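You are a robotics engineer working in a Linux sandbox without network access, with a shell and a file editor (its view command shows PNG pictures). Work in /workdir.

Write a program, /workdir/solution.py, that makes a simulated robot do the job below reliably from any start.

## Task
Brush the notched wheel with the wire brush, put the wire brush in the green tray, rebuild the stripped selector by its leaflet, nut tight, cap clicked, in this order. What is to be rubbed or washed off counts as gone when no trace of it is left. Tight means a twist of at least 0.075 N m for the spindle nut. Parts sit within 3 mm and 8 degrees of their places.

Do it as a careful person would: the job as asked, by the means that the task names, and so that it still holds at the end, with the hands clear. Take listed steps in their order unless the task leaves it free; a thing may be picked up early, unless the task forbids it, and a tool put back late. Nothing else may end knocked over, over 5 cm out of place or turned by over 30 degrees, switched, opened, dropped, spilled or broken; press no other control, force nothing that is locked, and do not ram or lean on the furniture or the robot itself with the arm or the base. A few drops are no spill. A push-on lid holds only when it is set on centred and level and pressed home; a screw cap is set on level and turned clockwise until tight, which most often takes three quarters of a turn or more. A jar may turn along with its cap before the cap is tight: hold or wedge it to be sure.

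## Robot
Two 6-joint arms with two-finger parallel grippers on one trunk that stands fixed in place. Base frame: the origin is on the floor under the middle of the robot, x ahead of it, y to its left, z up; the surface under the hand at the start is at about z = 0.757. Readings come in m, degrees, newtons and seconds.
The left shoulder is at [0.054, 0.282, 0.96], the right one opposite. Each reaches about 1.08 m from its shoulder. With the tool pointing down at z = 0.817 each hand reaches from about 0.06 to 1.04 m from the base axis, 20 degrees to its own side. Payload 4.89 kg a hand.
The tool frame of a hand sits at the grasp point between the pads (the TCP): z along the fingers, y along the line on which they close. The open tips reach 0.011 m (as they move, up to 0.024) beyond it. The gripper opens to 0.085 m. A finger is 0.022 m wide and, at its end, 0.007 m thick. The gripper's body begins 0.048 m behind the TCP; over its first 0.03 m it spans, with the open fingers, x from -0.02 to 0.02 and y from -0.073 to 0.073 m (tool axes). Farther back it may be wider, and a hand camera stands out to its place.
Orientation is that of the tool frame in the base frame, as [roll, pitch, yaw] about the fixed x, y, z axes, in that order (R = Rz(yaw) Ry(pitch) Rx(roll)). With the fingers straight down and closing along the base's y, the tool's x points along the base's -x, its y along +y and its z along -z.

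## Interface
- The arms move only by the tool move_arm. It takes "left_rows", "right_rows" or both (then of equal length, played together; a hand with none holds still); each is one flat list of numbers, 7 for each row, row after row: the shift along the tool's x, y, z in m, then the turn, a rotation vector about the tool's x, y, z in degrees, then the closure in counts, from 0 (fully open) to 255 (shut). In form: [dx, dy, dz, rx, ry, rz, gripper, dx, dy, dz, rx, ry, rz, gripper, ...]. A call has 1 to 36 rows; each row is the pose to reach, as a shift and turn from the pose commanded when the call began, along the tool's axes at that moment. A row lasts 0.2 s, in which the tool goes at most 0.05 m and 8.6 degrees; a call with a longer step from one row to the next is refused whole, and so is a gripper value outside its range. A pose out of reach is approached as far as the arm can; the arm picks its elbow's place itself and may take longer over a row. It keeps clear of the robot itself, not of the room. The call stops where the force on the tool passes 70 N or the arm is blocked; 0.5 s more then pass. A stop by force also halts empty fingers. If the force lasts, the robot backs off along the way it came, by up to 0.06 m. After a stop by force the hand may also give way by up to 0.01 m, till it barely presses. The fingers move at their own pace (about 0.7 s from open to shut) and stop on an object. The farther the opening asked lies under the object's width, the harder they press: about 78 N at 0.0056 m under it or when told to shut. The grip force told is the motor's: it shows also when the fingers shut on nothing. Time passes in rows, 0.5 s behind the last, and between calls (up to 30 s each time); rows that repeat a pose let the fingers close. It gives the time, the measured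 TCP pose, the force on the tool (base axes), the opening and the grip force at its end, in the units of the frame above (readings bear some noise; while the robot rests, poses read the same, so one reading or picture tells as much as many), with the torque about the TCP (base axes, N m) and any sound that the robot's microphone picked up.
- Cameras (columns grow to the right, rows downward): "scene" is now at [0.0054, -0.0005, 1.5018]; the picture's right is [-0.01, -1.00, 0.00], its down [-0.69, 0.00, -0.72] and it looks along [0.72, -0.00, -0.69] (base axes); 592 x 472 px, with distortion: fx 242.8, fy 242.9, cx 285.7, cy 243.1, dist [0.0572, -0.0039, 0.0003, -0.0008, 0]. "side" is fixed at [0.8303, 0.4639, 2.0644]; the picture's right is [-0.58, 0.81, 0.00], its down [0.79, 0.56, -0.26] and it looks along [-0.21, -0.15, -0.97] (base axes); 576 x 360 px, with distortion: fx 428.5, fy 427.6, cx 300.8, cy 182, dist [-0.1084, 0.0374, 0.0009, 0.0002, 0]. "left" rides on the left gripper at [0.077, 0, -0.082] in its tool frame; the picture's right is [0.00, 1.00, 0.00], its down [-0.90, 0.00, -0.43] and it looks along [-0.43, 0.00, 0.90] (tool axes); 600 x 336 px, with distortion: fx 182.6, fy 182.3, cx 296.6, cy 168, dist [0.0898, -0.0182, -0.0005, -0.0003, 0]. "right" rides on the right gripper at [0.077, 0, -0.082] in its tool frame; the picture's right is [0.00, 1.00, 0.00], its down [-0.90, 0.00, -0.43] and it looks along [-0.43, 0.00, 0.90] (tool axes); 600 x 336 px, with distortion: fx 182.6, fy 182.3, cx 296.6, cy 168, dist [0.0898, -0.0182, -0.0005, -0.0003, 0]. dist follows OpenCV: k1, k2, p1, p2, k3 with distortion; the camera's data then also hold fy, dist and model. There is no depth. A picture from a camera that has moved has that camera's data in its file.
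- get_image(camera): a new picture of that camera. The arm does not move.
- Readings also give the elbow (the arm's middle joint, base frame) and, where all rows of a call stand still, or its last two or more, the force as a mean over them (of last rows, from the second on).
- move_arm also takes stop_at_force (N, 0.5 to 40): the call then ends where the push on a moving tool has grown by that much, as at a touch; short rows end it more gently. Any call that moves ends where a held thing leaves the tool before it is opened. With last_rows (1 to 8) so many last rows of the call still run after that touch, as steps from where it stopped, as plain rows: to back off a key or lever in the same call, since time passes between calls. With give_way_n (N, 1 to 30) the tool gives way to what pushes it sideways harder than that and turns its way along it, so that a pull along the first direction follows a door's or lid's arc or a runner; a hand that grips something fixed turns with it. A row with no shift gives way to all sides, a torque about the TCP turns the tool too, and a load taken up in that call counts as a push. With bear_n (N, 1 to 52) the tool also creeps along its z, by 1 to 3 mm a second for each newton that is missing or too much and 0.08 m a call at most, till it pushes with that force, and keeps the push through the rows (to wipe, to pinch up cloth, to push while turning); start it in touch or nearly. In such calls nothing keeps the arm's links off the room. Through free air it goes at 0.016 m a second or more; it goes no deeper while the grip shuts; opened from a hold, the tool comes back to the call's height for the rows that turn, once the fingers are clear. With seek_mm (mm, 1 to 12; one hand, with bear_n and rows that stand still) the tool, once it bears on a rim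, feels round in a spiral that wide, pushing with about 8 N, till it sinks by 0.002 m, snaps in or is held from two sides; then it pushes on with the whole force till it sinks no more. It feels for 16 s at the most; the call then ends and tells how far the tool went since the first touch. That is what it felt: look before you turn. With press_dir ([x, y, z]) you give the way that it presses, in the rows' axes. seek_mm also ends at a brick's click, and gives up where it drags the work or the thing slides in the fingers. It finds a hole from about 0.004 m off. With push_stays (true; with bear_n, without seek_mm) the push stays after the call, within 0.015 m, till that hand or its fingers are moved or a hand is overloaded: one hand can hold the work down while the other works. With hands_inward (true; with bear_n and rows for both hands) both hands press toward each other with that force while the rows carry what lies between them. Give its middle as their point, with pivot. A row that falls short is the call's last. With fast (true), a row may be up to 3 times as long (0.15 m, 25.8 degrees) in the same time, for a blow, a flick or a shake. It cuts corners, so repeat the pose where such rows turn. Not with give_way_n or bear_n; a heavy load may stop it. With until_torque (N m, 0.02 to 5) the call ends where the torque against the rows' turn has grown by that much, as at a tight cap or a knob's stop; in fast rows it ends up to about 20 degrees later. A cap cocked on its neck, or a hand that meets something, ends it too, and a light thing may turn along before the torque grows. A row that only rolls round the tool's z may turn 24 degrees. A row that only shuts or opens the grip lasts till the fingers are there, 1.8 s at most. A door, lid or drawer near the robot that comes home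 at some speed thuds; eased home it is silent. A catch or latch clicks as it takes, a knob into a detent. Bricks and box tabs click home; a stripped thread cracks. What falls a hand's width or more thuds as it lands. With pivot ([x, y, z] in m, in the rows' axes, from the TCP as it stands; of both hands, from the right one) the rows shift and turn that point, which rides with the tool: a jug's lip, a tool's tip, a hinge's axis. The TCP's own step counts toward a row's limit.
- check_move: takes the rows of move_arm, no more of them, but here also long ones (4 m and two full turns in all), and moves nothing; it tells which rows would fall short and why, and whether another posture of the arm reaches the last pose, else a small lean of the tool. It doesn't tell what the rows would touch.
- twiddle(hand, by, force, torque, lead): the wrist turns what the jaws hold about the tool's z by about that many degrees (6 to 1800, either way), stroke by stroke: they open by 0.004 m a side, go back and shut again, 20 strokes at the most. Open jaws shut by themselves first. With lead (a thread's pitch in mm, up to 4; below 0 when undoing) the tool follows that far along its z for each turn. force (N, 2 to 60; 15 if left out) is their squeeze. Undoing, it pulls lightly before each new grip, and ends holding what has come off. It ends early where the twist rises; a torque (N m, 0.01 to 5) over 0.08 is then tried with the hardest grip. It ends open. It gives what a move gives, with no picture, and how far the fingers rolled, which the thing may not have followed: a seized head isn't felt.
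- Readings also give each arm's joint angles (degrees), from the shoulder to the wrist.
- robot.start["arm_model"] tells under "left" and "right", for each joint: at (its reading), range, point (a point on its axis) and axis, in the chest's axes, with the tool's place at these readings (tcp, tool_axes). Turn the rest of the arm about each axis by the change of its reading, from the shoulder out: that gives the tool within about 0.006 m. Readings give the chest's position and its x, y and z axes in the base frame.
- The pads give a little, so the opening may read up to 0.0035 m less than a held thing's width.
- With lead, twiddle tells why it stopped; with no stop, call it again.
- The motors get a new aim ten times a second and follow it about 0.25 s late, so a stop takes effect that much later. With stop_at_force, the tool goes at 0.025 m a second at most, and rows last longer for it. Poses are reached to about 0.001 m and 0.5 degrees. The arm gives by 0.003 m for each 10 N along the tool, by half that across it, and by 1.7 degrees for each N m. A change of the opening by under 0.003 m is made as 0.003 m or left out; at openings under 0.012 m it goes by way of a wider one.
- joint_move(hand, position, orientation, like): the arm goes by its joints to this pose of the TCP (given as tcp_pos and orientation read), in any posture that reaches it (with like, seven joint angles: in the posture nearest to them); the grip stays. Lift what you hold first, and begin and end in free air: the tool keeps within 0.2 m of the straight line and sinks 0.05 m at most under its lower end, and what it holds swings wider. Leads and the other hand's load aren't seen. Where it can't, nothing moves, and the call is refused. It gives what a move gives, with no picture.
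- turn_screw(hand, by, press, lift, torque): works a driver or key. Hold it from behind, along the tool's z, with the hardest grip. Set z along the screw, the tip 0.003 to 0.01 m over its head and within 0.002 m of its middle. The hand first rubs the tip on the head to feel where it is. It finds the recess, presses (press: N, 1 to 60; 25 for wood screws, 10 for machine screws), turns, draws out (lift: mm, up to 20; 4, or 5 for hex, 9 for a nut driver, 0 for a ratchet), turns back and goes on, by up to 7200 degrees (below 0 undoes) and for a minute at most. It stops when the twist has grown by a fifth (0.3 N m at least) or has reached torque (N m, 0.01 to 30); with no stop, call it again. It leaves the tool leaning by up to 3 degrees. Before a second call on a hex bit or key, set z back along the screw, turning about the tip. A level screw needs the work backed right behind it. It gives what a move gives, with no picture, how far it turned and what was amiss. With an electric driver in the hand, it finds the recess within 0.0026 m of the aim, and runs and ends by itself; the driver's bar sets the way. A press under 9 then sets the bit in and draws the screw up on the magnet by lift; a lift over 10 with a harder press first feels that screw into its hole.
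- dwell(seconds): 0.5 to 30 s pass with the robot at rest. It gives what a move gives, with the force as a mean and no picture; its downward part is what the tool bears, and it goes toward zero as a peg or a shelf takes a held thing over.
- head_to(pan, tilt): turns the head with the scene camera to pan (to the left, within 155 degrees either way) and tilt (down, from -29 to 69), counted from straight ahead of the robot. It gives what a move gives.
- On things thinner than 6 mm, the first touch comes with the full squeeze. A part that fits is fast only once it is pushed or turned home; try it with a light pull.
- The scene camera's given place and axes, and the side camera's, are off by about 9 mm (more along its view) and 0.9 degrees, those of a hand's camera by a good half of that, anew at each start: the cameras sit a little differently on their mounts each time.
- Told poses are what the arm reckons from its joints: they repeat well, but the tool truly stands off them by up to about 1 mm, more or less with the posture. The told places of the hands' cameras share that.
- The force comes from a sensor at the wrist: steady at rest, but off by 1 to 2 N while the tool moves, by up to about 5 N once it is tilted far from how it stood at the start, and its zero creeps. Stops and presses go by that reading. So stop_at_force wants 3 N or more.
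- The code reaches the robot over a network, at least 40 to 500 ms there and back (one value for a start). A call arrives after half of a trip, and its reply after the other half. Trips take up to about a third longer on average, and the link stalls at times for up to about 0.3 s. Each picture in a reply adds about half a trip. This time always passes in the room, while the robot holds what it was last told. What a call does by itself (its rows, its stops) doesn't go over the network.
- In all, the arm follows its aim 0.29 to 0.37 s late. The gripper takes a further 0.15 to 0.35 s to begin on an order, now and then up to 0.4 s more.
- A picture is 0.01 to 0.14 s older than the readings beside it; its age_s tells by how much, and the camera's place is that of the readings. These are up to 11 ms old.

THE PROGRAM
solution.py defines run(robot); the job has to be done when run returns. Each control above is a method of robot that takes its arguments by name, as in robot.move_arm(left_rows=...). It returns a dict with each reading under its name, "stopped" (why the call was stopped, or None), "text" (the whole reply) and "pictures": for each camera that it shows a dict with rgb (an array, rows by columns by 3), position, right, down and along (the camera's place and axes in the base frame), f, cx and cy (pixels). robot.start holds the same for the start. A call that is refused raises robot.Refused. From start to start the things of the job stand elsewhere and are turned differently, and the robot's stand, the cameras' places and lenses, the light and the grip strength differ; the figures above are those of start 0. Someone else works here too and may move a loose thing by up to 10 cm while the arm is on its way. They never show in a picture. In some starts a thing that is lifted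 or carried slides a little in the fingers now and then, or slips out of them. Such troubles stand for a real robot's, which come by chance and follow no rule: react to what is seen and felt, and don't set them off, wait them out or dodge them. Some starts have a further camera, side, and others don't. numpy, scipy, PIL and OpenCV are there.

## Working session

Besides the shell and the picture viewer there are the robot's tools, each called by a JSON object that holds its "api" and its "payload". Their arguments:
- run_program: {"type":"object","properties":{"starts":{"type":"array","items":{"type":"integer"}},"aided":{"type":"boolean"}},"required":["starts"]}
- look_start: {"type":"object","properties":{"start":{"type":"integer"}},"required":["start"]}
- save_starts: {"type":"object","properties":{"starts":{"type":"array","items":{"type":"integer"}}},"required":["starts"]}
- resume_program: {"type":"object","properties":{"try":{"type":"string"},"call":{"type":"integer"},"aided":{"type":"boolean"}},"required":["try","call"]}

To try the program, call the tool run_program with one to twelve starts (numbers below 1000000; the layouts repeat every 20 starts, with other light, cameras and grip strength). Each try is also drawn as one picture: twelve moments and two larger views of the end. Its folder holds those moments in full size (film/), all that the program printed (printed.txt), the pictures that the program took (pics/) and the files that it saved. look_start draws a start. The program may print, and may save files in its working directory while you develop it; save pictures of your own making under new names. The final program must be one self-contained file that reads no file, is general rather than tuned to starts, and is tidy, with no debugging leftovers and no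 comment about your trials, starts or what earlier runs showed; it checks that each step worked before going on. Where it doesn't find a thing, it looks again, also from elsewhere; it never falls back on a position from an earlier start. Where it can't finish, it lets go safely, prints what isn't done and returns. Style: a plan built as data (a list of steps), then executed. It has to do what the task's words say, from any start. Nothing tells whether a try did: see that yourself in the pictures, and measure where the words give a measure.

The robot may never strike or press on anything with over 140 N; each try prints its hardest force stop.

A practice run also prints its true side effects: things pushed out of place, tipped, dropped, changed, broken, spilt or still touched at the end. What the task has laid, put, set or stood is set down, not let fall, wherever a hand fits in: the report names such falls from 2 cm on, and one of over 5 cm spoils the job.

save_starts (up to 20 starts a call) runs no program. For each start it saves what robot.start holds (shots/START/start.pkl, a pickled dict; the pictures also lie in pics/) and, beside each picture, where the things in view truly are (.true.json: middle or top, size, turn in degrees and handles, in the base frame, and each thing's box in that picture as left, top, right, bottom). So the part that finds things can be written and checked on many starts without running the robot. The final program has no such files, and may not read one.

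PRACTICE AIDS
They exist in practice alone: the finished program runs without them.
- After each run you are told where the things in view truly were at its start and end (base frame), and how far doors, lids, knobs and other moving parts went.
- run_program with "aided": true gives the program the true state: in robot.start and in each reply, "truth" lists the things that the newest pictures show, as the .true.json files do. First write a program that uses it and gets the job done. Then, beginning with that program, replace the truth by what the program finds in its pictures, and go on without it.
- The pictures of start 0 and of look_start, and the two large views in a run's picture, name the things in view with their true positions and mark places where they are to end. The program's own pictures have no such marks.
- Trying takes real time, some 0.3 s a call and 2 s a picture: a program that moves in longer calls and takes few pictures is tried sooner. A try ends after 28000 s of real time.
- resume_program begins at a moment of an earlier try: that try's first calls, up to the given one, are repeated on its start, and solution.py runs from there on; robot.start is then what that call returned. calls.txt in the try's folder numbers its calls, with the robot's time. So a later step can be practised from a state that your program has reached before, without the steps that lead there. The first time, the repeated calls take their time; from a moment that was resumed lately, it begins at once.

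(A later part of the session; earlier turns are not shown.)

```bash
cd /workdir && cat src/55_survey.py src/90_plan.py
```

```text
# ---------------------------------------------------------------- looking round

def sight_board(shop):
    """Find the parts board roughly, turning the head if it does not show at once."""
    robot = shop.robot
    views = [View(picture) for name, picture in robot.start["pictures"].items() if name != "side"]
    for pan, tilt in ((0, 50), (25, 45), (-25, 45), (0, 35)):
        pose = find_board(views, shop.bench + 9)
        if pose is not None:
            shop.board, shop.housing = Body(BOARD, pose, shop.scale), Body(HOUSING, pose, shop.scale)
            return
        for hand in shop.hands:
            hand.go(raised(hand.aim, shop.bench + 390 - hand.aim[2, 3]))
            shop.park(hand)
        robot.head_to(pan=pan, tilt=tilt)
        views.append(View(robot.get_image(camera="scene")["pictures"]["scene"]))
    raise Trouble("the parts board is not in sight")


def measure_board(shop, views, growth=0):
    """Fit the board to the views, and its size too if it may grow; the housing goes with it."""
    board = shop.board.at(raised(shop.board.pose, shop.bench - shop.board.foot))
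    board = refine(board, views, np.diag([10, 10, 0, 0, 0, 3, growth]), (14, 12, 9, 6, 4, 3, 2, 2))
    board.pose = raised(board.pose, shop.bench - board.foot)
    housing = board.pose @ inv(shop.board.pose) @ shop.housing.pose
    shop.board, shop.scale = board, board.scale
    shop.move_selector(housing)


def calibrate_hand(shop, hand):
    for aside in (0, 100, -100):
        frame = shop.front @ turn(Z, -90) @ shift(aside - 40 * hand.side, 0, 9)
        found = calibrate(shop.sweep(frame, GRAIN_VIEWS, hand, OVER_LYING), frame[:3, 3] - 9 * Z)
        if found:
            hand.fix = found[0]
            return found[1]
    raise Trouble(f"the {hand.name} camera cannot be calibrated")


def sight_tray(shop, views):
    fit, pose = match_rectangles(views, (700, -100, shop.bench + 6), 750, range(-180, 0, 3),
                                 [(is_green, (-144, 144), (-38, 38), 1.0)])
    if fit > 0.85:
        views = best_views(views, pose[:3, 3], 100, 5)
        trays = [Body(TRAY, pose @ shift(slide, 0, -6), shop.scale) for slide in range(-24, 25, 8)]
        trays = [refine(tray, views, np.diag([8, 8, 0, 0, 0, 3, 0]), (8, 6, 4, 3, 2, 2)) for tray in trays]
        shop.tray = max(trays, key=lambda tray: rate(tray, views))
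    return fit > 0.85


def map_bench(shop):
    """Find the board and the tray, map the clutter round them and calibrate the hand cameras."""
    sight_board(shop)
    for hand in shop.hands:
        hand.go(hand.within_reach(raised(hand.aim, shop.bench + 390 - hand.aim[2, 3])))
    views = shop.sweep(shop.board.pose, HIGH_VIEWS)
    measure_board(shop, views, growth=3)
    shop.clutter = np.vstack([clutter_points([view for view in views if view.hand is hand], shop.bench + 60)
                              for hand in shop.hands])
    shop.bench = np.mean([calibrate_hand(shop, hand) for hand in sorted(shop.hands, key=lambda h: abs(h.aim[1, 3]))])
    for view in views:
        view.correct(view.hand.fix)
    measure_board(shop, views, growth=3)
    if not sight_tray(shop, views):
        raise Trouble("the green tray is not in sight")


def take_stock(shop):
    """Find the brush and the selector's parts."""
    views = shop.sweep(shop.board.pose, LOW_VIEWS)
    measure_board(shop, views, growth=3)
    shop.housing = refine(shop.housing, best_views(views, shop.housing.middle, 70, 6), LEVEL)
    sight_tray(shop, views)
    shop.loose = [Body(SPINDLE, shop.board.frame(*SPINDLE_STAND), shop.scale)]
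    cloud = clutter_points(views, shop.bench)
    clutter = np.vstack([shop.clutter, cloud[cloud[:, 2] > shop.bench + 15]])
    x, y, _ = shop.board.local(clutter).T
    neighbours = KDTree(clutter).query_ball_point(clutter, 15, return_length=True)
    shop.clutter = clutter[((np.abs(x - 10) > 350) | (y > 100)) & (neighbours > 9)]
    explain_clutter(shop, shop.tray)
    spot_brush(shop, views, cloud)
    spot_parts(shop, views, level_grid(shop.board.pose, *PARTS_AREA, 0, 2))


def explain_clutter(shop, body):
    """Take a recognised thing out of the clutter, with the stray points just over it."""
    middle, high = body.model.middle, body.model.high
    for over in (0, 25):
        outside = np.abs(body.local(shop.clutter - over * Z) - middle) - (high - middle)
        shop.clutter = shop.clutter[outside.max(1) > 14]


def note_found(shop, body):
    shop.loose.append(body)
    explain_clutter(shop, body)


def missing_parts(shop):
    missing = list(KIT)
    for body in (*shop.loose, *shop.fitted, shop.left.load, shop.right.load):
        if body and body.model in missing:
            missing.remove(body.model)
    return missing


def brush_among(shop, views, cloud):
    """Look closely at the ridges in the cloud until one proves to be the brush; gives it, or None."""
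    ground, lines = shop.ground(), []
    x, y, _ = shop.board.local(cloud).T
    in_reach = np.min([length(cloud - hand.base) for hand in shop.hands], axis=0) < 1110
    stands_out = cloud[:, 2] > ground.height(cloud, 4) + 6
    cloud = cloud[in_reach & stands_out & (x > PARTS_AREA[0][0]) & (y < BRUSH_DEPTH)]
    for line in find_ridges(cloud, shop.bench, 220 * shop.scale):
        if all(length((line - other)[:3, 3]) > 60 for other in lines):
            lines.append(line)
    guesses = [search_along(BRUSH, shop.scale, line, best_views(views, line[:3, 3], 100, 3), ground)
               for line in lines[:4]]
    found = []
    for guess in ranked(guesses)[:3]:
        if guess.likeness > 0.5 * LIKELY and all(body.likeness < SURE for body in found):
            found.append(search_along(BRUSH, shop.scale, guess.line, shop.inspect(guess.feelers), ground))
    return next((body for body in ranked(found) if body.likeness > LIKELY), None)


def spot_brush(shop, views, cloud):
    """Look for the brush among the raised things, and then among the dark ones."""
    brush = brush_among(shop, views, cloud) or brush_among(shop, views, dark_points(views, shop.bench + 16))
    if brush:
        note_found(shop, brush)


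def unknown_lumps(shop, views, grid, least):
    hulls, clutter = [hull for body in shop.bodies() for hull in body.hulls], Relief(shop.bench, (), shop.clutter)
    lumps = find_lumps(views, shop.ground(), grid, hulls[1:], least)
    return [lump for lump in lumps if np.median(clutter.height(lump, 25)) < shop.bench + 45]


def identify(shop, lump):
    """The part that a lump looks most like from close by, or None."""
    parts = [part for part in missing_parts(shop) if len(lump) > 4 * (part.radius - 15)]
    if not parts:
        return None
    middle, ground = lump.mean(0), shop.ground()
    views = shop.inspect(0.7 * lump + 0.3 * middle + 6 * Z, floor=OVER_STANDING if SPINDLE in parts else OVER_LYING)
    close = unknown_lumps(shop, views, level_grid(shift(*middle), (-80, 80), (-80, 80), 0, 2), 0.055)
    if not any(length(other[:, None] - lump).min() < 3 for other in close):
        return None
    found = search(dict.fromkeys([*parts, NUT, CAP, SPRING]), shop.scale, lump, views, ground)
    return next((levelled(body, views, ground) for body in found if not shop.overlaps(body)), None)


def spot_parts(shop, views, grid):
    """Look closely at whatever lies on the grid until no part is missing."""
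    passed, doubtful = [], []
    while missing_parts(shop) and len(passed) < 9:
        lumps = [lump for lump in unknown_lumps(shop, views, grid, 0.035)
                 if all(length(lump.mean(0) - spot) > 12 for spot in passed)]
        if not lumps:
            break
        lump = min(lumps[:max(1, len(missing_parts(shop)) - 2 * len(passed) - 1)], key=lambda lump: lump[0, 1])
        body = identify(shop, lump)
        if body and body.likeness > SURE and body.model in missing_parts(shop):
            note_found(shop, body)
        else:
            passed.append(lump.mean(0))
            doubtful.append(body)
    for body in ranked(filter(None, doubtful)):
        if body.likeness > LIKELY and body.model in missing_parts(shop) and not shop.overlaps(body):
            note_found(shop, body)


def bore_darkness(cap, views):
    """How much darker than its rim the middle of the cap's lower end is; below 0 for a closed end, 0 if unseen."""
    ratios = [np.median(view.colours(cap.world(np.c_[disc(4.8), np.zeros(32)]))[0])
              / (np.median(view.colours(cap.world(np.c_[disc(1.5), np.zeros(32)]))[0]) + 1)
              for view in views if angle(cap.middle - view.eye, cap.pose[:3, 2]) < 68]
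    return np.median(ratios) - 1.2 if ratios else 0


def confirm(shop, body):
    """A fresh fit of a body that is believed to lie there, or None."""
    part, ground = body.model, shop.ground()
    views = shop.inspect(body.feelers, floor=OVER_STANDING if part is SPINDLE else OVER_LYING)
    best = on_own_merit(polish(settle(body, views, ground), views, ground), views, ground)
    if best.likeness < (SURE if body.score else 1.4 * SURE) or best.score < 0.8 * body.score:
        around = level_grid(shift(*body.middle), *[(-part.radius - 12, part.radius + 12)] * 2, 0, 6).reshape(-1, 3)
        found = ([search_along(part, shop.scale, body.line, views, ground)] if part is BRUSH
                 else search([part], shop.scale, around, views, ground))
        best = ranked([best] + [other for other in found if not shop.overlaps(other, body)])[0]
    if part is CAP:
        caps = (best.at(best.pose @ scaled(way, best.scale)) for way in either_way_up(10))
        best = max(caps, key=lambda cap: bore_darkness(cap, views))
    return levelled(best, views, ground) if best.likeness > LIKELY else None


def locate(shop, part):
    """A loose part as it lies now, or None; if it is not where it was, search round that place and then all over."""
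    place = shop.board.pose
    for extent in ("near", "board", "wide", None):
        for body in [body for body in shop.loose if body.model is part][::-1]:
            fresh = confirm(shop, body)
            shop.loose.remove(body)
            if fresh:
                note_found(shop, fresh)
                return fresh
            place = shop.board.frame(*shop.board.local(body.middle)[:2])
        if extent is None:
            return None
        frame, stations, area = {"near": (place, NEAR_VIEWS, NEAR_AREA),
                                 "board": (shop.board.pose, LOW_VIEWS, PARTS_AREA),
                                 "wide": (shop.board.frame(-40, -50, 20), LOW_VIEWS, WIDE_AREA)}[extent]
        views = shop.sweep(frame, stations)
        if stations is LOW_VIEWS:
            measure_board(shop, views)
        if part is BRUSH:
            spot_brush(shop, views, clutter_points(views, shop.bench))
        else:
            spot_parts(shop, views, level_grid(frame, *area, 0, 2))


def is_still_there(body, view, blockers=()):
    seen = refine(body, [view], np.diag([3, 3, 0, 0, 0, 0, 0]), (2.5, 2, 1.5), blockers)
    return (length(seen.middle - body.middle) < 2.3 + body.model.radius / 30
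            and rate(seen, [view], blockers) > 0.4 * body.score)


# ---------------------------------------------------------------- the plan

Step = namedtuple("Step", "title action details", defaults=[{}])
ADJUSTER_GRIPS = [Grip((7, 0, 0), 180, 12.7, ahead=6.5)]

PLAN = [
    Step("map the bench", map_bench),
    Step("find the parts", take_stock),
    Step("brush the notched wheel", brush_wheel),
    Step("set the notched wheel down", put_wheel_aside),
    Step("put the wire brush in the green tray", stow_brush),
    Step("slide in the shift arm", fit, dict(
        part=ARM, seat=shift(0, 0, 25), method=slide_in_arm, stroke=36,
        grips=[Grip((0, -42, 4.5), 90, 12, depth=3)])),
    Step("put in the spindle", fit, dict(
        part=SPINDLE, seat=shift(0, 0, 25), method=put_on, stroke=42,
        grips=[Grip((0, 0, 51), 90, 8.2, depth=6)])),
    Step("put on the notched wheel", fit, dict(
        part=WHEEL, seat=shift(0, 0, 65.5), method=put_on, stroke=30, grips=WHEEL_GRIPS)),
    Step("screw the nut tight", fit, dict(
        part=NUT, seat=shift(0, 0, 83.5) @ turn(Z, 90), method=screw_on_nut, stroke=12,
        grips=[Grip((0, 0, 5.5), 0, 12.9)])),
    Step("turn the wheel back to its middle notch", centre_wheel, dict(tolerance=2.5)),
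    Step("put on the spring", fit, dict(
        part=SPRING, seat=shift(*POST, 62.5) @ turn(Z, -31), method=put_on, stroke=32,
        grips=[Grip((0, 0, 9), 0, 12.8, depth=4, ahead=3), Grip((0, 0, 9), 180, 12.8, depth=4, ahead=-3)])),
    Step("put on the detent lever", fit, dict(
        part=LEVER, seat=shift(*POST, 75.3), method=put_on_lever, stroke=19,
        grips=[Grip((0, 0, 5), 97, 14, lean, depth=3, ahead=2) for lean in (-18, 0, 18)])),
    Step("put on the cap", fit, dict(
        part=CAP, seat=shift(*POST, 85) @ turn(Z, 90), method=put_on, stroke=10,
        grips=[Grip((0, 0, 5.5), 0, 13.9)])),
    Step("press the cap until it clicks", click_cap),
    Step("put on the brass shoe", fit, dict(
        part=SHOE, seat=shift(*PIN, 34), method=put_on_shoe, stroke=14,
        grips=[Grip((0, 0, 5.5), 90, 18, ahead=5)])),
    *[Step(f"plug in the {which} cable adjuster", fit, dict(
        part=ADJUSTER, seat=shift(*socket) @ turn(X, 30), method=plug_in, stroke=18, grips=ADJUSTER_GRIPS))
      for which, socket in zip(("back", "front"), SOCKETS)],
    Step("push the cable adjusters home", nudge_adjusters),
    Step("see that the wheel still stands straight", centre_wheel, dict(tolerance=5)),
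    Step("see that the wire brush is still in the green tray", stow_brush),
]
ATTEMPTS = 7


def empty_hands(shop):
    for hand in sorted(shop.hands, key=lambda hand: not hand.lost_load):
        empty_hand(shop, hand)


def carry_out(shop, step):
    """Do a step, starting it afresh with empty hands after any trouble; tells whether it got done."""
    for attempt in range(ATTEMPTS):
        try:
            if attempt:
                empty_hands(shop)
            step.action(shop, **step.details)
            return True
        except Exception as trouble:
            print(f"{step.title}: {trouble}")
    return False


def withdraw(shop):
    empty_hands(shop)
    for hand in shop.hands:
        shop.park(hand)


def run(robot):
    shop = Workshop(robot)
    undone = list(itertools.dropwhile(lambda step: carry_out(shop, step), PLAN))
    carry_out(shop, Step("withdraw the hands", withdraw))
    print("Not done: " + "; ".join(step.title for step in undone) if undone else "All steps are done.")
```

```bash
cd /workdir && cat src/60_handle.py
```

```text
# ---------------------------------------------------------------- taking and setting down

STAND_OFF = 25.0
STEEPEST = 62.0


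class Hold(namedtuple("Hold", "cost hand body tool grip opening")):
    def tool_at(self, pose):
        """The tool's pose once the body is at this pose."""
        return pose @ inv(self.body.pose) @ self.tool


def cost_of(choice):
    return choice[0]


def points_down(tool):
    return tool[2, 2] < -np.cos(np.radians(STEEPEST))


def ways_to_hold(body, grips, hands, relief, seat=None, twins=None):
    """The holds that have room at the body (and reach its seat, if one is given), the best first."""
    def finger_room(twin, grip):
        width = grip.width * body.scale
        tools = [(cost, tool) for cost, tool in grip.eased(twin)
                 if relief.lift(apply(tool, finger_points(round(width))), 0) < -0.2]
        for (room, margin, extra), (cost, tool) in itertools.product(((4, 3, 0), (3, 1, 8), (1.5, 1, 20)), tools):
            if relief.lift(apply(tool, finger_points(round(width + 2 * room))), margin) < -0.2:
                yield cost + extra, tool, min(width + 2 * room, FULL_GAP), margin

    holds, twins = [], [body.at(body.pose @ scaled(twin, body.scale)) for twin in twins or body.model.twins]
    for twin, grip in itertools.product(twins, grips):
        if not points_down(twin.pose @ grip.attitude):
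            continue
        roomiest = sorted(finger_room(twin, grip), key=cost_of)[:1]
        for (cost, tool, opening, margin), hand in itertools.product(roomiest, hands):
            later = [] if seat is None else [raised(grip.tool(twin.at(seat)), height) for height in (0, 70)]
            room = (hand.clearance(tool @ shift(0, 0, -back), opening, relief, margin) for back in (0, 8, STAND_OFF))
            if hand.reaches(raised(tool, STAND_OFF), *later) and all(height > 0.2 for height in room):
                holds.append(Hold(cost + sum(map(hand.strain, [tool] + later[:1])), hand, twin, tool, grip, opening))
    return sorted(holds, key=cost_of)


def grips_from_above(body):
    """Rough grips across a body, however it lies."""
    for yaw, point in itertools.product(range(0, 360, 15), body.world([body.model.mass_centre, body.model.head])):
        frame = shift(*point[:2], body.foot) @ turn(Z, yaw)
        x, y, z = apply(inv(frame), body.world(body.model.skin[::10])).T
        for ahead, share in itertools.product((0, -7.5, 7.5), (0.15, 0.6)):
            between = np.abs(x + ahead) < 12
            low, high = y[between].min(), y[between].max()
            middle = apply(frame, (0, (low + high) / 2, share * z[between].max()))
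            if high - low < FULL_GAP - 7:
                cost = (high - low) + abs(ahead) / 2 + 30 * share
                grip = Grip(body.local(middle), 0, (high - low) / body.scale, 0, 0, ahead, cost, rough=True)
                grip.attitude[:3, :3] = (inv(body.pose) @ frame @ DOWN)[:3, :3]
                yield grip


def lies_free(shop, body, relief):
    return relief.height(body.feelers, 30).max() < shop.bench + 1


def free_places(shop, body, rests, relief):
    """The body on a free spot of the bench in front of the board, in each of these rests and turned all round."""
    for rest, spin in itertools.product(rests, spins(30)):
        turned = body.at(shop.front @ spin @ rest)
        for aside, back in itertools.product((0, 70, -70, 140, -140, 210, -210), (0, -35)):
            spot = apply(shop.front, (back, aside, 0))
            placed = body.at(shift(*spot - [*turned.middle[:2], turned.foot]) @ turned.pose)
            if lies_free(shop, placed, relief) and apply(inv(shop.front), placed.feelers)[:, 0].min() > -80:
                yield placed
                break


def plan_move(holds, places, relief):
    """The best of these holds and places (given with their costs) for moving a body, or None."""
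    pairs = [(hold, cost, placed.pose, hold.tool_at(placed.pose)) for hold in holds for cost, placed in places]
    pairs = [(hold.cost + cost + hold.hand.strain(tool), hold, pose, tool)
             for hold, cost, pose, tool in pairs if points_down(tool)]
    best = np.inf, None
    for cost, hold, pose, tool in sorted(pairs, key=cost_of):
        if cost >= best[0]:
            break
        drop = max(0.0, 0.5 - hold.hand.clearance(tool, hold.opening, relief, 1))
        if drop < 10:
            best = min(best, (cost + 4 * drop, (hold, pose)), key=cost_of)
    return best[1]


def plan_pass(shop, body, relief):
    """A hold, the other hand's grip and a pose in the air for handing a body over, or None."""
    plans, front = [], shop.front
    for giving, taking in body.model.passes:
        for hold in ways_to_hold(body, [giving], shop.hands, relief):
            giver, taker = hold.hand, shop.other(hold.hand)
            a, b = giving.attitude[:3, 2], taking.attitude[:3, 2]
            attitude = np.eye(4)
            attitude[:3, :3] = Rotation.align_vectors([-Z, Y * giver.side], [unit(a + b), unit(b - a)])[0].as_matrix()
            for back, yaw in itertools.product((0, 50, 100), (0, 25, -25)):
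                pose = front @ shift(back, 0, 130) @ turn(Z, yaw) @ attitude
                tools = hold.tool_at(pose), taking.tool(body.at(pose))
                if giver.is_clear(tools[0], relief, hold.opening) and taker.is_clear(tools[1], relief, 40):
                    cost = hold.cost + giver.strain(tools[0]) + taker.strain(tools[1]) + abs(yaw)
                    plans.append((cost, hold, taking, pose))
    return min(plans, key=cost_of)[1:] if plans else None


def feel_for_flats(hold, thickest):
    """Grip the standing spindle from other sides until the pads lie on its flats."""
    for degrees in (-60, -30, 30, 60, 90):
        if hold.hand.gap > thickest:
            hold.hand.grip(hold.opening)
            hold.hand.go(hold.tool @ turn(Z, degrees))
            hold.hand.grip(0)


def close_on(hold):
    """Creep up to a body and grip it; tells whether the fingers got there and have it between them."""
    hand, width = hold.hand, hold.grip.width * hold.body.scale
    hand.touch(hold.tool, force=6, step=4)
    if length((hand.pose - hold.tool)[:3, 3]) > 2:
        return False
    hand.grip(0)
    if hold.body.model is SPINDLE and not hold.grip.rough:
        feel_for_flats(hold, width + 0.7)
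    return hand.gap > 3 and (hold.grip.rough or abs(hand.gap - width) < 2)


def pick(shop, body, hold):
    hand, tool, name = hold.hand, hold.tool, body.model.name
    shop.travel(hand, tool @ shift(0, 0, -STAND_OFF), hold.opening)
    if not is_still_there(body, hand.look()):
        raise Trouble(f"the {name} has been moved")
    if not close_on(hold):
        hand.balks.append(tool)
        hand.grip(hold.opening)
        hand.go(hand.aim @ shift(0, 0, -STAND_OFF), step=8)
        raise Trouble(f"the fingers missed the {name}")
    held = inv(tool) @ hold.body.pose
    held[:3, 3] += (inv(hand.pose) @ tool)[:3, 3] * [1, 0, 1]
    hand.load, hand.heard_snap = hold.body.at(held), False
    shop.loose.remove(body)
    hand.go(raised(hand.aim, STAND_OFF), step=5)


def let_go(hand):
    """Open the fingers a little and draw them back."""
    hand.load = None
    hand.grip(hand.gap + 7)
    hand.go(hand.aim @ shift(0, 0, -STAND_OFF), step=6)


def lower(shop, hand, tool):
    """Come over this tool pose and ease down to it; an end of the load that has sagged is pushed back on the way."""
    shop.travel(hand, hand.within_reach(raised(tool, 4 + hand.load.model.radius / 2)))
    hand.touch(tool, force=12, step=4)


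def set_down(shop, hand, pose):
    """Lower the load to this pose until it bears, and leave it there."""
    tool = hand.holding(pose)
    lower(shop, hand, raised(tool, 12))
    hand.touch(raised(tool, -4), step=1.5)
    shop.loose.append(Body(hand.load.model, pose, shop.scale))
    let_go(hand)


def pass_over(shop, giver, grip, pose):
    """Hand the load over at this pose; gives the hand that has it then."""
    taker = shop.other(giver)
    shop.travel(giver, giver.holding(pose))
    body = giver.held
    tool, width = grip.tool(body), grip.width * body.scale
    shop.travel(taker, taker.within_reach(tool @ shift(0, 0, -150)), width + 14)
    taker.go(tool @ shift(0, 0, -STAND_OFF))
    if not taker.touch(tool, force=6, step=4):
        taker.grip(0)
    if abs(taker.gap - width) > 3:
        taker.grip(width + 14)
        taker.go(tool @ shift(0, 0, -100), step=10)
        shop.park(taker)
        raise Trouble(f"the {body.model.name} could not be handed over")
    taker.load = body.at(inv(tool) @ body.pose)
    let_go(giver)
    giver.go(giver.within_reach(giver.aim @ shift(0, 0, -100)))
    shop.park(giver)
    return taker


def rearrange(shop, body, grips, hands, seat):
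    """Move a body one stage nearer to being taken with one of the grips: upright, on its side or into the open."""
    part, relief = body.model, shop.relief(without=body)
    free_hands = [hand for hand in shop.hands if not hand.load]
    holds = ways_to_hold(body, part.carries, free_hands, relief)
    places = list(free_places(shop, body, part.rests, relief))
    move = plan_move(holds, [(hold.cost + 5 * placed.middle[2], placed) for placed in places
                             for hold in ways_to_hold(placed, grips, hands, relief, seat)[:1]], relief)
    if not move and angle(body.pose[:3, 2], Z) > 115:
        move = plan_move(holds, [(0, placed) for placed in places], relief)
    if not move and len(free_hands) == 2:
        handover = plan_pass(shop, body, relief)
        if handover:
            hold, grip, pose = handover
            pick(shop, body, hold)
            return empty_hand(shop, pass_over(shop, hold.hand, grip, pose))
        holds = ways_to_hold(body, list(grips_from_above(body)), free_hands, relief, twins=UPRIGHT)
        as_it_lies = shift(*-body.pose[:3, 3]) @ body.pose
        move = plan_move(holds, [(0, placed) for placed in free_places(shop, body, [as_it_lies], relief)], relief)
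    if not move:
        raise Trouble(f"no hand can get at the {part.name}")
    hold, pose = move
    pick(shop, body, hold)
    return set_down(shop, hold.hand, pose)


def make_ready(shop, part, grips, hands, seat=None):
    """Find a part, and move or turn it over until one of these hands can take it with one of these grips."""
    for _ in range(5):
        body = locate(shop, part)
        if not body:
            raise Trouble(f"the {part.name} is not to be found")
        holds = ways_to_hold(body, grips, hands, shop.relief(without=body), seat)
        if holds:
            return body, holds[0]
        rearrange(shop, body, grips, hands, seat)
    raise Trouble(f"the {part.name} does not come to lie right")


def fetch(shop, part, grips, hands, seat=None):
    """Take a part; gives the hand that holds it."""
    body, hold = make_ready(shop, part, grips, hands, seat)
    pick(shop, body, hold)
    return hold.hand


def empty_hand(shop, hand):
    """After trouble: note where a lost load fell, or set a held one down on the bench."""
    if hand.lost_load:
        part = hand.load.model
        fallen = hand.held.line @ part.rests[0] @ shift(*-part.middle)
        shop.loose.append(shop.ground().rested(Body(part, fallen, shop.scale)))
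        let_go(hand)
    elif hand.load:
        relief, body = shop.relief(), hand.held
        for rest in (*body.model.rests, DOWN @ hand.load.pose):
            poses = [placed.pose for placed in free_places(shop, body, [rest], relief)]
            poses = [pose for pose in poses if points_down(hand.holding(pose))
                     and hand.clearance(hand.holding(pose), hand.gap + 7, relief, 1) > -10]
            if poses:
                return set_down(shop, hand, min(poses, key=lambda pose: hand.strain(hand.holding(pose))))
        raise Trouble(f"there is no room for the {body.model.name}")
```

```bash
cd /workdir && cat src/80_fit.py; cat x/dbg.py x/trace.py
```

```text
# ---------------------------------------------------------------- fitting

SELECTOR_TOP = corners((-40, 40), (-30, 30), [62])
THREAD_LEAD, TIGHT, BACKLASH = 1.25, 0.14, 4.5


def check_hold(hand):
    """See that the load has not slid between the pads, and allow for a slight shift."""
    view, held = hand.look(), hand.held
    seen = refine(held, [view], in_plane(hand.pose))
    slide = (seen.middle - held.middle) @ hand.pose[:3, 0]
    if abs(slide) > 2.2 + held.model.radius / 30 or rate(seen, [view]) < 0.11:
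        raise Trouble(f"the {held.model.name} has slid in the fingers")
    hand.load = held.at(shift(slide / 2) @ hand.load.pose)


def sight_selector(shop, hand, facing=None, focus=SELECTOR_TOP, floor=OVER_SELECTOR):
    """Measure the housing's place anew, and how far the wheel and the shift arm are turned on it."""
    for _ in range(3):
        views = shop.inspect(shop.housing.world(focus), hand, floor, facing)
        housing = refine(shop.housing, views, np.diag([5, 5, 0, 0, 0, 3, 0]), (6, 4, 3, 2, 2, 1.5), shop.fitted)
        shop.housing.score = rate(housing, views, shop.fitted)
        if shop.housing.score > 0.2:
            break
        views = shop.sweep(shop.housing.frame(0, 0, 60), NEAR_VIEWS[::2], hand, OVER_SELECTOR)
        area = level_grid(shop.housing.pose, (-115, 115), (-115, 115), 0, 6).reshape(-1, 3)
        for body in search([HOUSING], shop.scale, area, views, Relief(shop.bench, [shop.board]))[:1]:
            shop.move_selector(shift(*body.pose[:3, 3]) @ turn(Z, heading(body.pose[:3, 0])))
    else:
        raise Trouble("the housing is not to be found")
    shop.move_selector(housing.pose)
    for body in shop.fitted:
        if body.model in (ARM, WHEEL):
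            others = [other for other in shop.selector if other is not body]
            pivoting = np.r_[np.radians(np.cross(Z, body.middle - body.pose[:3, 3])), Z, 0][None] * 5
            guesses = [body.at(body.pose @ turn(Z, a - twist(shop, body))) for a in (-12, -6, 0, 6, 12)]
            guesses = [refine(guess, views, pivoting, (3, 2, 1.5), others) for guess in guesses]
            best = max(guesses, key=lambda guess: rate(guess, views, others))
            if rate(best, views, others) * sum(len(best.edges(view, others)[0]) for view in views) > 40:
                body.pose = best.pose
    return views


def twist(shop, body):
    """How far a body is turned against the housing."""
    return heading((inv(shop.housing.pose) @ body.pose)[:3, 0])


def sits(shop, body, views):
    """Whether the views show a fitted body in its place."""
    others = [other for other in shop.selector if other is not body]
    for spin in spins(15, 60) if body.model is NUT else UPRIGHT:
        seen = refine(body.at(body.pose @ spin), views, np.diag([2, 2, 3, 4, 4, 4, 0]), (3, 2, 2, 1.5), others)
        seen.score = rate(seen, views, others, others) * colour_share(seen, views)
        if seen.likeness > 0.55 and length(seen.middle - body.middle) < 2.8:
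            return True
    return False


def is_seen_seated(shop, hand):
    """Whether the part fitted last shows in its place, from one side or another."""
    body = shop.fitted[-1]
    focus, bearing = shop.housing.local(body.feelers), hand.bearing(body.middle)
    looks = (sight_selector(shop, hand, bearing + side, focus, OVER_LYING) for side in (0, 120, -120))
    return any(sits(shop, shop.fitted[-1], views) for views in looks)


def push_home(hand, seat, way, stroke):
    """Push the load along a direction to its seat, from stroke before it.

    If it catches on a rim, feel round; as that would shift the housing when pushing sideways, try again beside then.
    """
    def rest_of_way():
        return (seat - hand.held.pose)[:3, 3] @ way

    def start(aside):
        return hand.holding(shift(*aside - way * stroke) @ seat)

    def creep():
        """Push lightly for as long as the load gets on; tells whether it met anything."""
        before, touched = np.inf, True
        while touched and 1.5 < rest_of_way() < before - 0.5:
            before = rest_of_way()
            touched = hand.touch(shift(*way * (before + 5)) @ hand.aim, force=4 if downward else 3.5)
        return touched

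    downward, across = way[2] < -0.5, np.cross(way, Z)
    for aside in 0.7 * np.array([0 * Z] * 2 if downward else [0 * Z, across, -across, -Z, Z]):
        hand.go(start(aside), step=6)
        check_hold(hand)
        hand.go(start(aside))
        for width in (0, 3, 4) if downward else (0,):
            if width:
                hand.feel_round(width)
            if not creep() and downward:
                break
            if rest_of_way() < 2 + width / 3:
                return
    hand.go(start(aside), step=6)
    raise Trouble(f"the {hand.load.model.name} does not go home")


def put_on(shop, hand, seat, stroke):
    shop.travel(hand, hand.holding(raised(seat, stroke)))
    push_home(hand, seat, -Z, stroke)


def slide_in_arm(shop, hand, seat, stroke):
    """Feel for the floor of the housing's window, and slide the arm along it to the stop."""
    mouth = seat @ shift(0, -stroke)
    shop.travel(hand, hand.holding(mouth @ shift(0, -3, 6)))
    hand.go(hand.holding(raised(mouth, 4)))
    if not hand.touch(hand.holding(raised(mouth, -6)), force=3):
        raise Trouble("the shift arm found no floor")
    floor = (inv(seat) @ hand.held.pose)[2, 3]
    push_home(hand, raised(seat, floor + 1.5), seat[:3, 1], stroke)
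    hand.touch(raised(hand.aim, -4), force=3)


def screw_on_nut(shop, hand, seat, stroke):
    """Run the nut down, then tighten it while bearing on it, so that the housing does not turn along."""
    shop.travel(hand, hand.holding(raised(seat, stroke)))
    check_hold(hand)
    hand.go(hand.holding(raised(seat, stroke)))
    hand.touch(hand.holding(seat))
    rolled = 0
    for _ in range(4):
        reply = hand.twiddle(by=720, force=15, torque=0.05, lead=THREAD_LEAD)
        rolled += float(reply["fingers rolled"])
        if reply["stopped"]:
            break
    if rolled > 3.5 * 360:
        hand.grip(0)
        hand.check_load()
        reply = hand.play([hand.aim @ turn(Z, a) for a in np.linspace(0, 50, 36)], bear_n=12, until_torque=TIGHT)
        if "torque" in (reply["stopped"] or ""):
            return hand.go(hand.aim @ turn(Z, -6), spin=2)
    for _ in range(5):
        if hand.twiddle(by=-720, force=15, lead=-THREAD_LEAD)["stopped"]:
            break
    hand.grip(0)
    raise Trouble("the nut does not run down its thread")


def put_on_lever(shop, hand, seat, stroke):
    """Lower the lever with its roller clear of the wheel, and swing it into the notch, just over the teeth."""
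    put_on(shop, hand, seat @ turn(Z, -9), stroke)
    lifted = raised(hand.held.pose, 2.5)
    hand.go(hand.holding(lifted))
    hand.go(hand.holding(lifted @ turn(Z, 8)), spin=2)
    hand.move(hand.holding(lifted @ turn(Z, 14)), spin=0.5, until_torque=0.06)
    hand.touch(raised(hand.aim, -2), force=3)


def put_on_shoe(shop, hand, seat, stroke):
    """Put the shoe on the pin, and bring the shift arm to the middle with it."""
    arm = shop.mounted(ARM)
    on_pin = arm.frame(*PIN, 9)
    put_on(shop, hand, on_pin, stroke)
    hand.touch(shift(*(seat - on_pin)[:2, 3]) @ hand.aim)
    arm.pose = arm.pose @ turn(Z, -twist(shop, arm))


def plug_in(shop, hand, seat, stroke):
    """Slide an adjuster into its socket, and feel that the socket bears it."""
    shop.travel(hand, hand.holding(seat @ shift(stroke + 2)))
    if hand.gap < 12.7 * shop.scale - 0.6:
        raise Trouble("the cable adjuster has rolled in the fingers")
    push_home(hand, seat, -seat[:3, 0], stroke)
    if not hand.touch(raised(hand.aim, -4), force=3, step=0.5):
        hand.go(hand.holding(seat @ shift(stroke + 2)), step=6)
        raise Trouble("the cable adjuster missed its socket")


def bring_to_seat(shop, part, seat, grips, method, stroke):
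    """Fetch a part and leave it at its seat by the method, which starts stroke before it.

    Tells whether it was held to the end, and so was felt to go home.
    """
    body, hold = make_ready(shop, part, grips, shop.hands, shop.housing.pose @ seat)
    hand = hold.hand
    facing = hand.yaw(hold.tool_at(shop.housing.pose @ seat))
    sight_selector(shop, hand, facing)
    pick(shop, body, hold)
    above = hand.within_reach(hand.holding(shop.housing.pose @ raised(seat, OVER_SELECTOR + 15 - seat[2, 3])))
    if not is_still_there(shop.housing, shop.look_from(hand, above, OVER_LYING), shop.fitted):
        sight_selector(shop, hand, facing)
    try:
        method(shop, hand, shop.housing.pose @ seat, stroke * shop.scale)
    except Trouble:
        if not hand.lost_load or part is NUT:
            raise
    held = not hand.lost_load
    shop.fitted.append(body.at(shop.housing.pose @ seat))
    let_go(hand)
    return held


def fit(shop, part, seat, **how):
    """Bring a part to its seat (in the housing's frame), unless it is there already, and see that it sits."""
    seat = scaled(seat, shop.scale)
    is_there = any(body.model is part and length((body.pose - shop.housing.pose @ seat)[:3, 3]) < 1
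                   for body in shop.fitted)
    felt_home = is_there or bring_to_seat(shop, part, seat, **how)
    if not is_seen_seated(shop, min(shop.hands, key=lambda hand: length(hand.aim[:3, 3] - shop.housing.middle))):
        body = shop.fitted.pop()
        if not felt_home:
            shop.loose.append(body)
        if not felt_home or locate(shop, part):
            raise Trouble(f"the {part.name} does not sit in its place")
        # It was felt to go home, and it lies nowhere else.
        shop.fitted.append(body)


def centre_wheel(shop, tolerance):
    """Turn the wheel by its hub until it and the spindle, which has some play in it, stand straight."""
    for _ in range(3):
        wheel = shop.mounted(WHEEL)
        if abs(twist(shop, wheel)) < tolerance:
            return
        holds = ways_to_hold(wheel, WHEEL.carries, shop.hands, shop.relief(without=wheel))
        if not holds:
            break
        hand, tool = holds[0].hand, holds[0].tool
        shop.travel(hand, raised(tool, STAND_OFF), holds[0].opening)
        if not hand.touch(tool, force=6, step=4):
            hand.grip(holds[0].grip.width * shop.scale - 1.5)
            for beyond in (BACKLASH, 0):
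                hand.go(tool @ turn(Z, twist(shop, wheel) + np.sign(twist(shop, wheel)) * beyond), spin=2)
            hand.grip(holds[0].opening)
        hand.go(raised(tool, STAND_OFF), step=6)
        sight_selector(shop, hand)
    raise Trouble("the wheel does not stand straight")


def click_cap(shop):
    """Press on the cap with shut fingers, unless it has clicked already."""
    if any(hand.heard_snap for hand in shop.hands):
        return
    hand = shop.nearer_hand(shop.mounted(CAP).middle)
    sight_selector(shop, hand)
    top = shop.mounted(CAP).world((0, 0, 10))
    tool = pointing(top + tip_reach(0) * Z, hand.bearing(top))
    shop.travel(hand, raised(tool, STAND_OFF), 0)
    hand.go(raised(tool, 8), step=6)
    if hand.touch(raised(tool, -4)):
        hand.press_until_snap(55)
    hand.go(raised(tool, STAND_OFF), step=6)
    if not hand.heard_snap:
        raise Trouble("the cap did not click")


def nudge_adjusters(shop):
    """Push each adjuster lightly against its socket with the edge of the shut fingers."""
    for body in shop.fitted[-2:]:
        tool = Grip((14, 0, 0), 180, 0, ahead=11, roll=30).tool(body)
        hand = min(shop.hands, key=lambda hand: (not hand.reaches(tool), hand.strain(tool)))
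        ready = tool @ shift(8)
        shop.travel(hand, raised(ready, STAND_OFF), 0)
        touched = hand.touch(ready, step=4) or hand.touch(tool @ shift(-4), force=3, step=0.5)
        short = length((hand.pose - tool)[:3, 3])
        hand.go(hand.aim @ shift(4), raised(ready, STAND_OFF), step=4)
        if not touched or short > 2.5:
            sight_selector(shop, hand)
            raise Trouble("a cable adjuster stands out of its socket")
import pickle,time as _t,os,traceback,io,resource
np.set_printoptions(precision=2,suppress=True,linewidth=170)
cv2.setNumThreads(1)
DBG={'n':0,'clock':0,'pic':0}
def LOG(*a):
    with open('log.txt','a') as f: print('[%d|%d|c%d]'%(DBG['n'],DBG['clock'],_t.process_time()),*a,file=f)
def SAVE(name,v):
    d={k:x for k,x in v.__dict__.items() if k not in('tint','edge_field','soft_edges','free')}; d['rgb']=d['rgb'].astype(np.uint8); d['hand']=v.hand.name
    pickle.dump(d,open(name+'.pkl','wb')); return v
def TRUTH(rep): return {t['name']:t for t in rep.get('truth',[]) if 'centre' in t}
def EXTRA(rep):
    return ' | '.join(l for l in rep['text'].split('\n') if not l.startswith(('clock','left_','right_','chest','head pan','left joints','right joints')))
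class Spy:
    def __init__(s,r): s.r=r; s.start=r.start; s.Refused=r.Refused
    def __getattr__(s,n):
        def f(**k):
            if DBG['n']>DBG.get('cap',1e9): raise GeneratorExit('call cap')
            DBG['n']+=1; rep=getattr(s.r,n)(**k); DBG['clock']=rep.get('clock',DBG['clock'])
            if 'truth' in rep and n=='get_image': DBG['truth']=rep['truth']
            if n!='get_image' and EXTRA(rep): LOG('   >',n,EXTRA(rep).replace('the force on the tool changed by as much as was asked','TOUCH').split('; the commanded pose')[0][:200])
            return rep
        return f
_look=Hand.look
def _lk(self):
    v=_look(self); v.id=DBG['n']; v.truth=DBG.get('truth'); SAVE('p%04d'%v.id,v); return v
Hand.look=_lk
def DUMP(name,obj):
    names={id(v):k for k,v in globals().items() if isinstance(v,Model)}
    def enc(o):
        if isinstance(o,Model): return ('@M',names[id(o)])
        if isinstance(o,View): return ('@V',os.path.abspath(getattr(o,'file','p%04d'%o.id)),o.pose,o.hand.name)
        if isinstance(o,Spy): return None
        if isinstance(o,(Body,Hand,Workshop)): return ('@O',type(o).__name__,{k:enc(v) for k,v in o.__dict__.items() if k not in('reply','hands')})
        if isinstance(o,(list,tuple)): return [enc(x) for x in o]
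        if isinstance(o,dict): return {k:enc(v) for k,v in o.items()}
        return o
    pickle.dump(enc(obj),open(name+'.p','wb'))
def UNDUMP(f,robot=None):
    vs=[]
    def dec(o):
        if isinstance(o,tuple):
            if o[0]=='@M': return globals()[o[1]]
            if o[0]=='@V':
                p=o[1] if os.path.exists(o[1]+'.pkl') else os.path.join(os.path.dirname(os.path.abspath(f)),os.path.basename(o[1]))
                v=View.__new__(View); v.__dict__.update(pickle.load(open(p+'.pkl','rb'))); v.rgb=v.rgb.astype(np.float32); v.correct(inv(v.told)@o[2]); v.file=p; vs.append(v); return v
            x=object.__new__(globals()[o[1]]); x.__dict__.update({k:dec(v) for k,v in o[2].items()})
            if 'robot' in x.__dict__: x.robot=robot
            if o[1]=='Workshop': x.hands=x.left,x.right; DBG['shop']=x
            return x
        if isinstance(o,list): return [dec(x) for x in o]
        if isinstance(o,dict): return {k:dec(v) for k,v in o.items()}
        return o
    r=dec(pickle.load(open(f,'rb')))
    for v in vs:
        if 'shop' in DBG: v.hand=getattr(DBG['shop'],v.hand)
    return r
import json,glob
def _wrap(name,after):
    f=globals()[name]
    def g(*a,**k):
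        r=f(*a,**k)
        try: after(r,*a,**k)
        except Exception: LOG('logfail',name,traceback.format_exc()[-300:])
        return r
    globals()[name]=g
def HF(p): return inv(DBG['shop'].housing.pose)@p
def D(b):
    if b is None: return 'None'
    p=HF(b.pose); return '%s L%.2f %s y%.0f t%.0f'%(b.model.name.split()[-1],b.likeness,apply(inv(DBG['shop'].housing.pose),b.middle).round(1),heading(p[:3,0]),angle(p[:3,2],Z))
def firsts(r):
    o={}
    for b in r: o.setdefault((b.model,round(angle(b.pose[:3,2],Z)/90)),b)
    return ' | '.join([D(r[0])]+['%s %.2f t%d'%(b.model.name.split()[-1],b.likeness,k[1]*90) for k,b in list(o.items())[1:3]]) if r else 'none'
_wrap('search',lambda r,*a:LOG(' search',firsts(r)))
_wrap('search_along',lambda r,*a:LOG(' along',D(r)))
_wrap('confirm',lambda r,shop,b:LOG(' confirm',D(r),'was',D(b)))
_wrap('plan_move',lambda r,*a:r and LOG(' plan_move to',D(r[0].body.at(r[1])),'tool tilt %.0f'%angle(r[0].tool_at(r[1])[:3,2],-Z)))
_wrap('pass_over',lambda r,*a:LOG(' passed to',r.name,r.gap,r.force))
_pick=pick
def pick(shop,body,hold):
    g=hold.grip;LOG(' pick',hold.hand.name,'w',g.width,'ah',g.ahead,'open %.0f cost %.0f tilt %.0f'%(hold.opening,hold.cost,angle(hold.tool[:3,2],-Z)))
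    DBG['rate']=1
    try: _pick(shop,body,hold)
    finally: DBG['rate']=0
    LOG('  gap %.1f of %.1f'%(hold.hand.gap,g.width*body.scale))
_wrap('rate',lambda r,b,*a,**k:DBG.get('rate') and LOG('  rate %.2f'%r,apply(inv(DBG['shop'].housing.pose),b.middle).round(1)))
_ch=check_hold
def check_hold(hand,*a):
    p=hand.load.pose;r=_ch(hand,*a);LOG('  hold',(hand.load.pose-p)[:3,3],rotvec(hand.load.pose@inv(p)));DUMP('h%04d'%DBG['n'],hand.load.at(p));return r
_ss=sight_selector
def sight_selector(shop,*a,**k):
    p=shop.housing.pose;DBG['rate']=1
    try: r=_ss(shop,*a,**k)
    finally: DBG['rate']=0
    d=inv(p)@shop.housing.pose;LOG(' housing moved',d[:2,3],'%.2f'%rotvec(d)[2]);DUMP('v%04d'%DBG['n'],dict(shop=shop,views=r));return r
def _meth(n):
    f=getattr(Hand,n)
    def g(h,*a,**k):
        r=f(h,*a,**k)
        if h.load: p=HF(h.held.pose);LOG('  ',n,(p[:3,3]/h.load.scale).round(1),'y%.0f'%heading(p[:3,0]),'gap %.1f'%h.gap,'F',h.force,'Tz',h.torque[2])
        return r
    setattr(Hand,n,g)
for _n in('touch','feel_round','twiddle'):_meth(_n)
_pl=Hand.play
def _play(h,poses,**k):
    r=_pl(h,poses,**k)
    if length(h.force)>9 or 'until_torque' in k: LOG('   force',h.force,h.torque,'z %.1f'%h.pose[2,3])
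    return r
Hand.play=_play
_print=print
def print(*a,**k):
    _print(*a,**k)
    if 'file' not in k:
        LOG('!!',*a)
        import sys
        if sys.exc_info()[0] not in (None,Trouble): LOG('CRASH caught',traceback.format_exc())
def run(robot):
    cfg=json.load(open('/workdir/cfg.json'));spy=Spy(robot);first=0
    try:
        if robot.start['clock']>5:
            for f in sorted(glob.glob('/workdir/runs/%s/c*.p'%cfg.get('from','*')))[::-1]:
                if 'force' in cfg:
                    f=cfg['force'];shop=UNDUMP(f,spy);_,first,n,clock=os.path.basename(f)[:-2].split('_');first=int(first)
                    for h in shop.hands: h.read(robot.start);h.aim=h.pose;h.opening=0 if h.load else h.gap
                    break
                _,first,n,clock=os.path.basename(f)[:-2].split('_');first=int(first)
                if abs(float(clock)-robot.start['clock'])<cfg.get('slack',3):
                    shop=UNDUMP(f,spy)
                    if all(length(h.pose[:3,3]-np.array(robot.start[h.name+'_tcp_pos'])*1000)<3 for h in shop.hands): break
            else: LOG('no checkpoint',robot.start['clock']);return
            shop.fitted=[b if b.pose[2,3]>500 else b.at(shop.housing.pose@b.pose) for b in shop.fitted]
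            DBG['n']=int(n);LOG('resumed',f)
            for h in shop.hands: h.read(robot.start)
        else: shop=Workshop(spy)
        DBG['shop']=shop
        if 'experiment' in globals(): return experiment(shop)
        for i,step in list(enumerate(PLAN))[first:cfg.get('last',99)]:
            if i: shop.left.read(spy.dwell(seconds=0.5));DUMP('c_%d_%d_%.1f'%(i,DBG['n'],DBG['clock']),shop)
            LOG('STEP',i,step.title);DBG['cap']=DBG['n']+cfg.get('cap',250)*(1.6 if i in(1,2) else 1)
            if i in cfg.get('skip',[]): continue
            if not carry_out(shop,step): LOG('FAILED');break
        else: LOG('ALL DONE')
        shop.left.read(spy.dwell(seconds=0.5));DUMP('c_%d_%d_%.1f'%(i+1,DBG['n'],DBG['clock']),shop)
        if cfg.get('last',99)>20:
            carry_out(shop,Step('empty',empty_hands))
            if len(shop.fitted)==10: sight_selector(shop,shop.nearer_hand(shop.housing.middle))
            carry_out(shop,Step('withdraw',withdraw))
        LOG('END',resource.getrusage(0).ru_maxrss>>10,'MB',[p.name for p in missing_parts(shop)])
    except (Exception,GeneratorExit): LOG('CRASH',traceback.format_exc())

_lk2=Hand.look
def _look3(h):
    v=_lk2(h)
    if h.load and v.truth:
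        ts=[t for t in v.truth if 'size' in t and 'centre' in t and t['name'].split()[-1]==h.load.model.name.split()[-1]]
        if ts:
            t=min(ts,key=lambda t:length(np.array(t['centre'])*1000-h.held.middle));d=(np.array(t['centre'])*1000-h.held.middle)@h.pose[:3,:3]
            k=id(h.load);old=DBG.get('slide',(0,0))
            if old[0]!=k or length(old[1]-d)>1.6:
                DBG['slide']=k,d;LOG('   true-held',d.round(1),'tilt',t['tilt'],'dyaw %.0f'%wrap(t['yaw']-heading(h.held.pose[:3,0])),'SLID' if old[0]==k else '')
    return v
Hand.look=_look3
def STATE(tag=''):
    T=[t for t in DBG.get('truth') or [] if 'size' in t and 'centre' in t];h=[t for t in T if t['name']=='selector housing']
    if not h: return
    h=h[0];s=DBG['shop'].scale;F=shift(*np.array(h['centre'][:2])*1000,h['foot_top_z'][0]*1000)@turn(Z,h['yaw'])@shift(0,-1.5,0);o=[]
    for t in T:
        c=apply(inv(F),np.array(t['centre'])*1000)/s
        if length(c[:2])<85 and c[2]>22 and t is not h: o.append('%s %d,%d,%d y%d t%d'%(t['name'].split()[-1][:4],*c.round(),wrap(t['yaw']-h['yaw']),t['tilt']))
    LOG(' STATE',tag,'h%d'%h['yaw'],' | '.join(o))
_wrap('dirty_notches',lambda r,h:(LOG(' dirty',r),DUMP('d%04d'%DBG['n'],h.load)))
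_wrap('search',lambda r,parts,scale,ground,views,relief:DUMP('s%04d'%DBG['n'],dict(shop=DBG['shop'],parts=list(parts),ground=ground,views=views)))
_wrap('sight_selector',lambda r,*a,**k:STATE())

_wrap('colour_share',lambda r,b,v:DBG.update(seen=b))
def _cs(r,shop,body,views):
    seen=DBG['seen'];d=inv(body.pose)@seen.pose
    LOG(' SEAT',body.model.name.split()[-1],'L%.2f'%seen.likeness,(body.local(seen.middle)-body.model.middle).round(1),rotvec(d).round(),np.round([twist(shop,b) for b in shop.fitted if b.model in (ARM,WHEEL)],1))
_wrap('sits',_cs)

_go=Hand.go
def _go2(h,*g,**k):
    try: return _go(h,*g,**k)
    except Trouble:
        if not h.lost_load: LOG('  GO miss',(h.pose-g[-1])[:3,3],rotvec(inv(g[-1])@h.pose),'at',h.pose[:3,3],h.reply[h.name+'_joint angles'],h.force)
        raise
Hand.go=_go2
_wrap('find_lumps',lambda r,views,relief,grid,prisms,least:least<.05 and not getattr(views[0],'dumped',0) and not setattr(views[0],'dumped',1) and DUMP('l%04d'%DBG['n'],dict(shop=DBG['shop'],views=views,corners=grid[[0,0,-1],[0,-1,0]])))
_wrap('is_still_there',lambda r,b,*a:r or LOG('  NOT THERE',b.model.name))
Hand.heard_snap=False

Hand.balks=[]

_tc=Hand.touch
def _tc2(h,goal,*a,**k):
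    r=_tc(h,goal,*a,**k)
    if not h.load and len(DBG['shop'].fitted)==10: LOG('  nudge',r,(inv(goal)@h.pose)[:3,3],h.gap)
    return r
Hand.touch=_tc2
```

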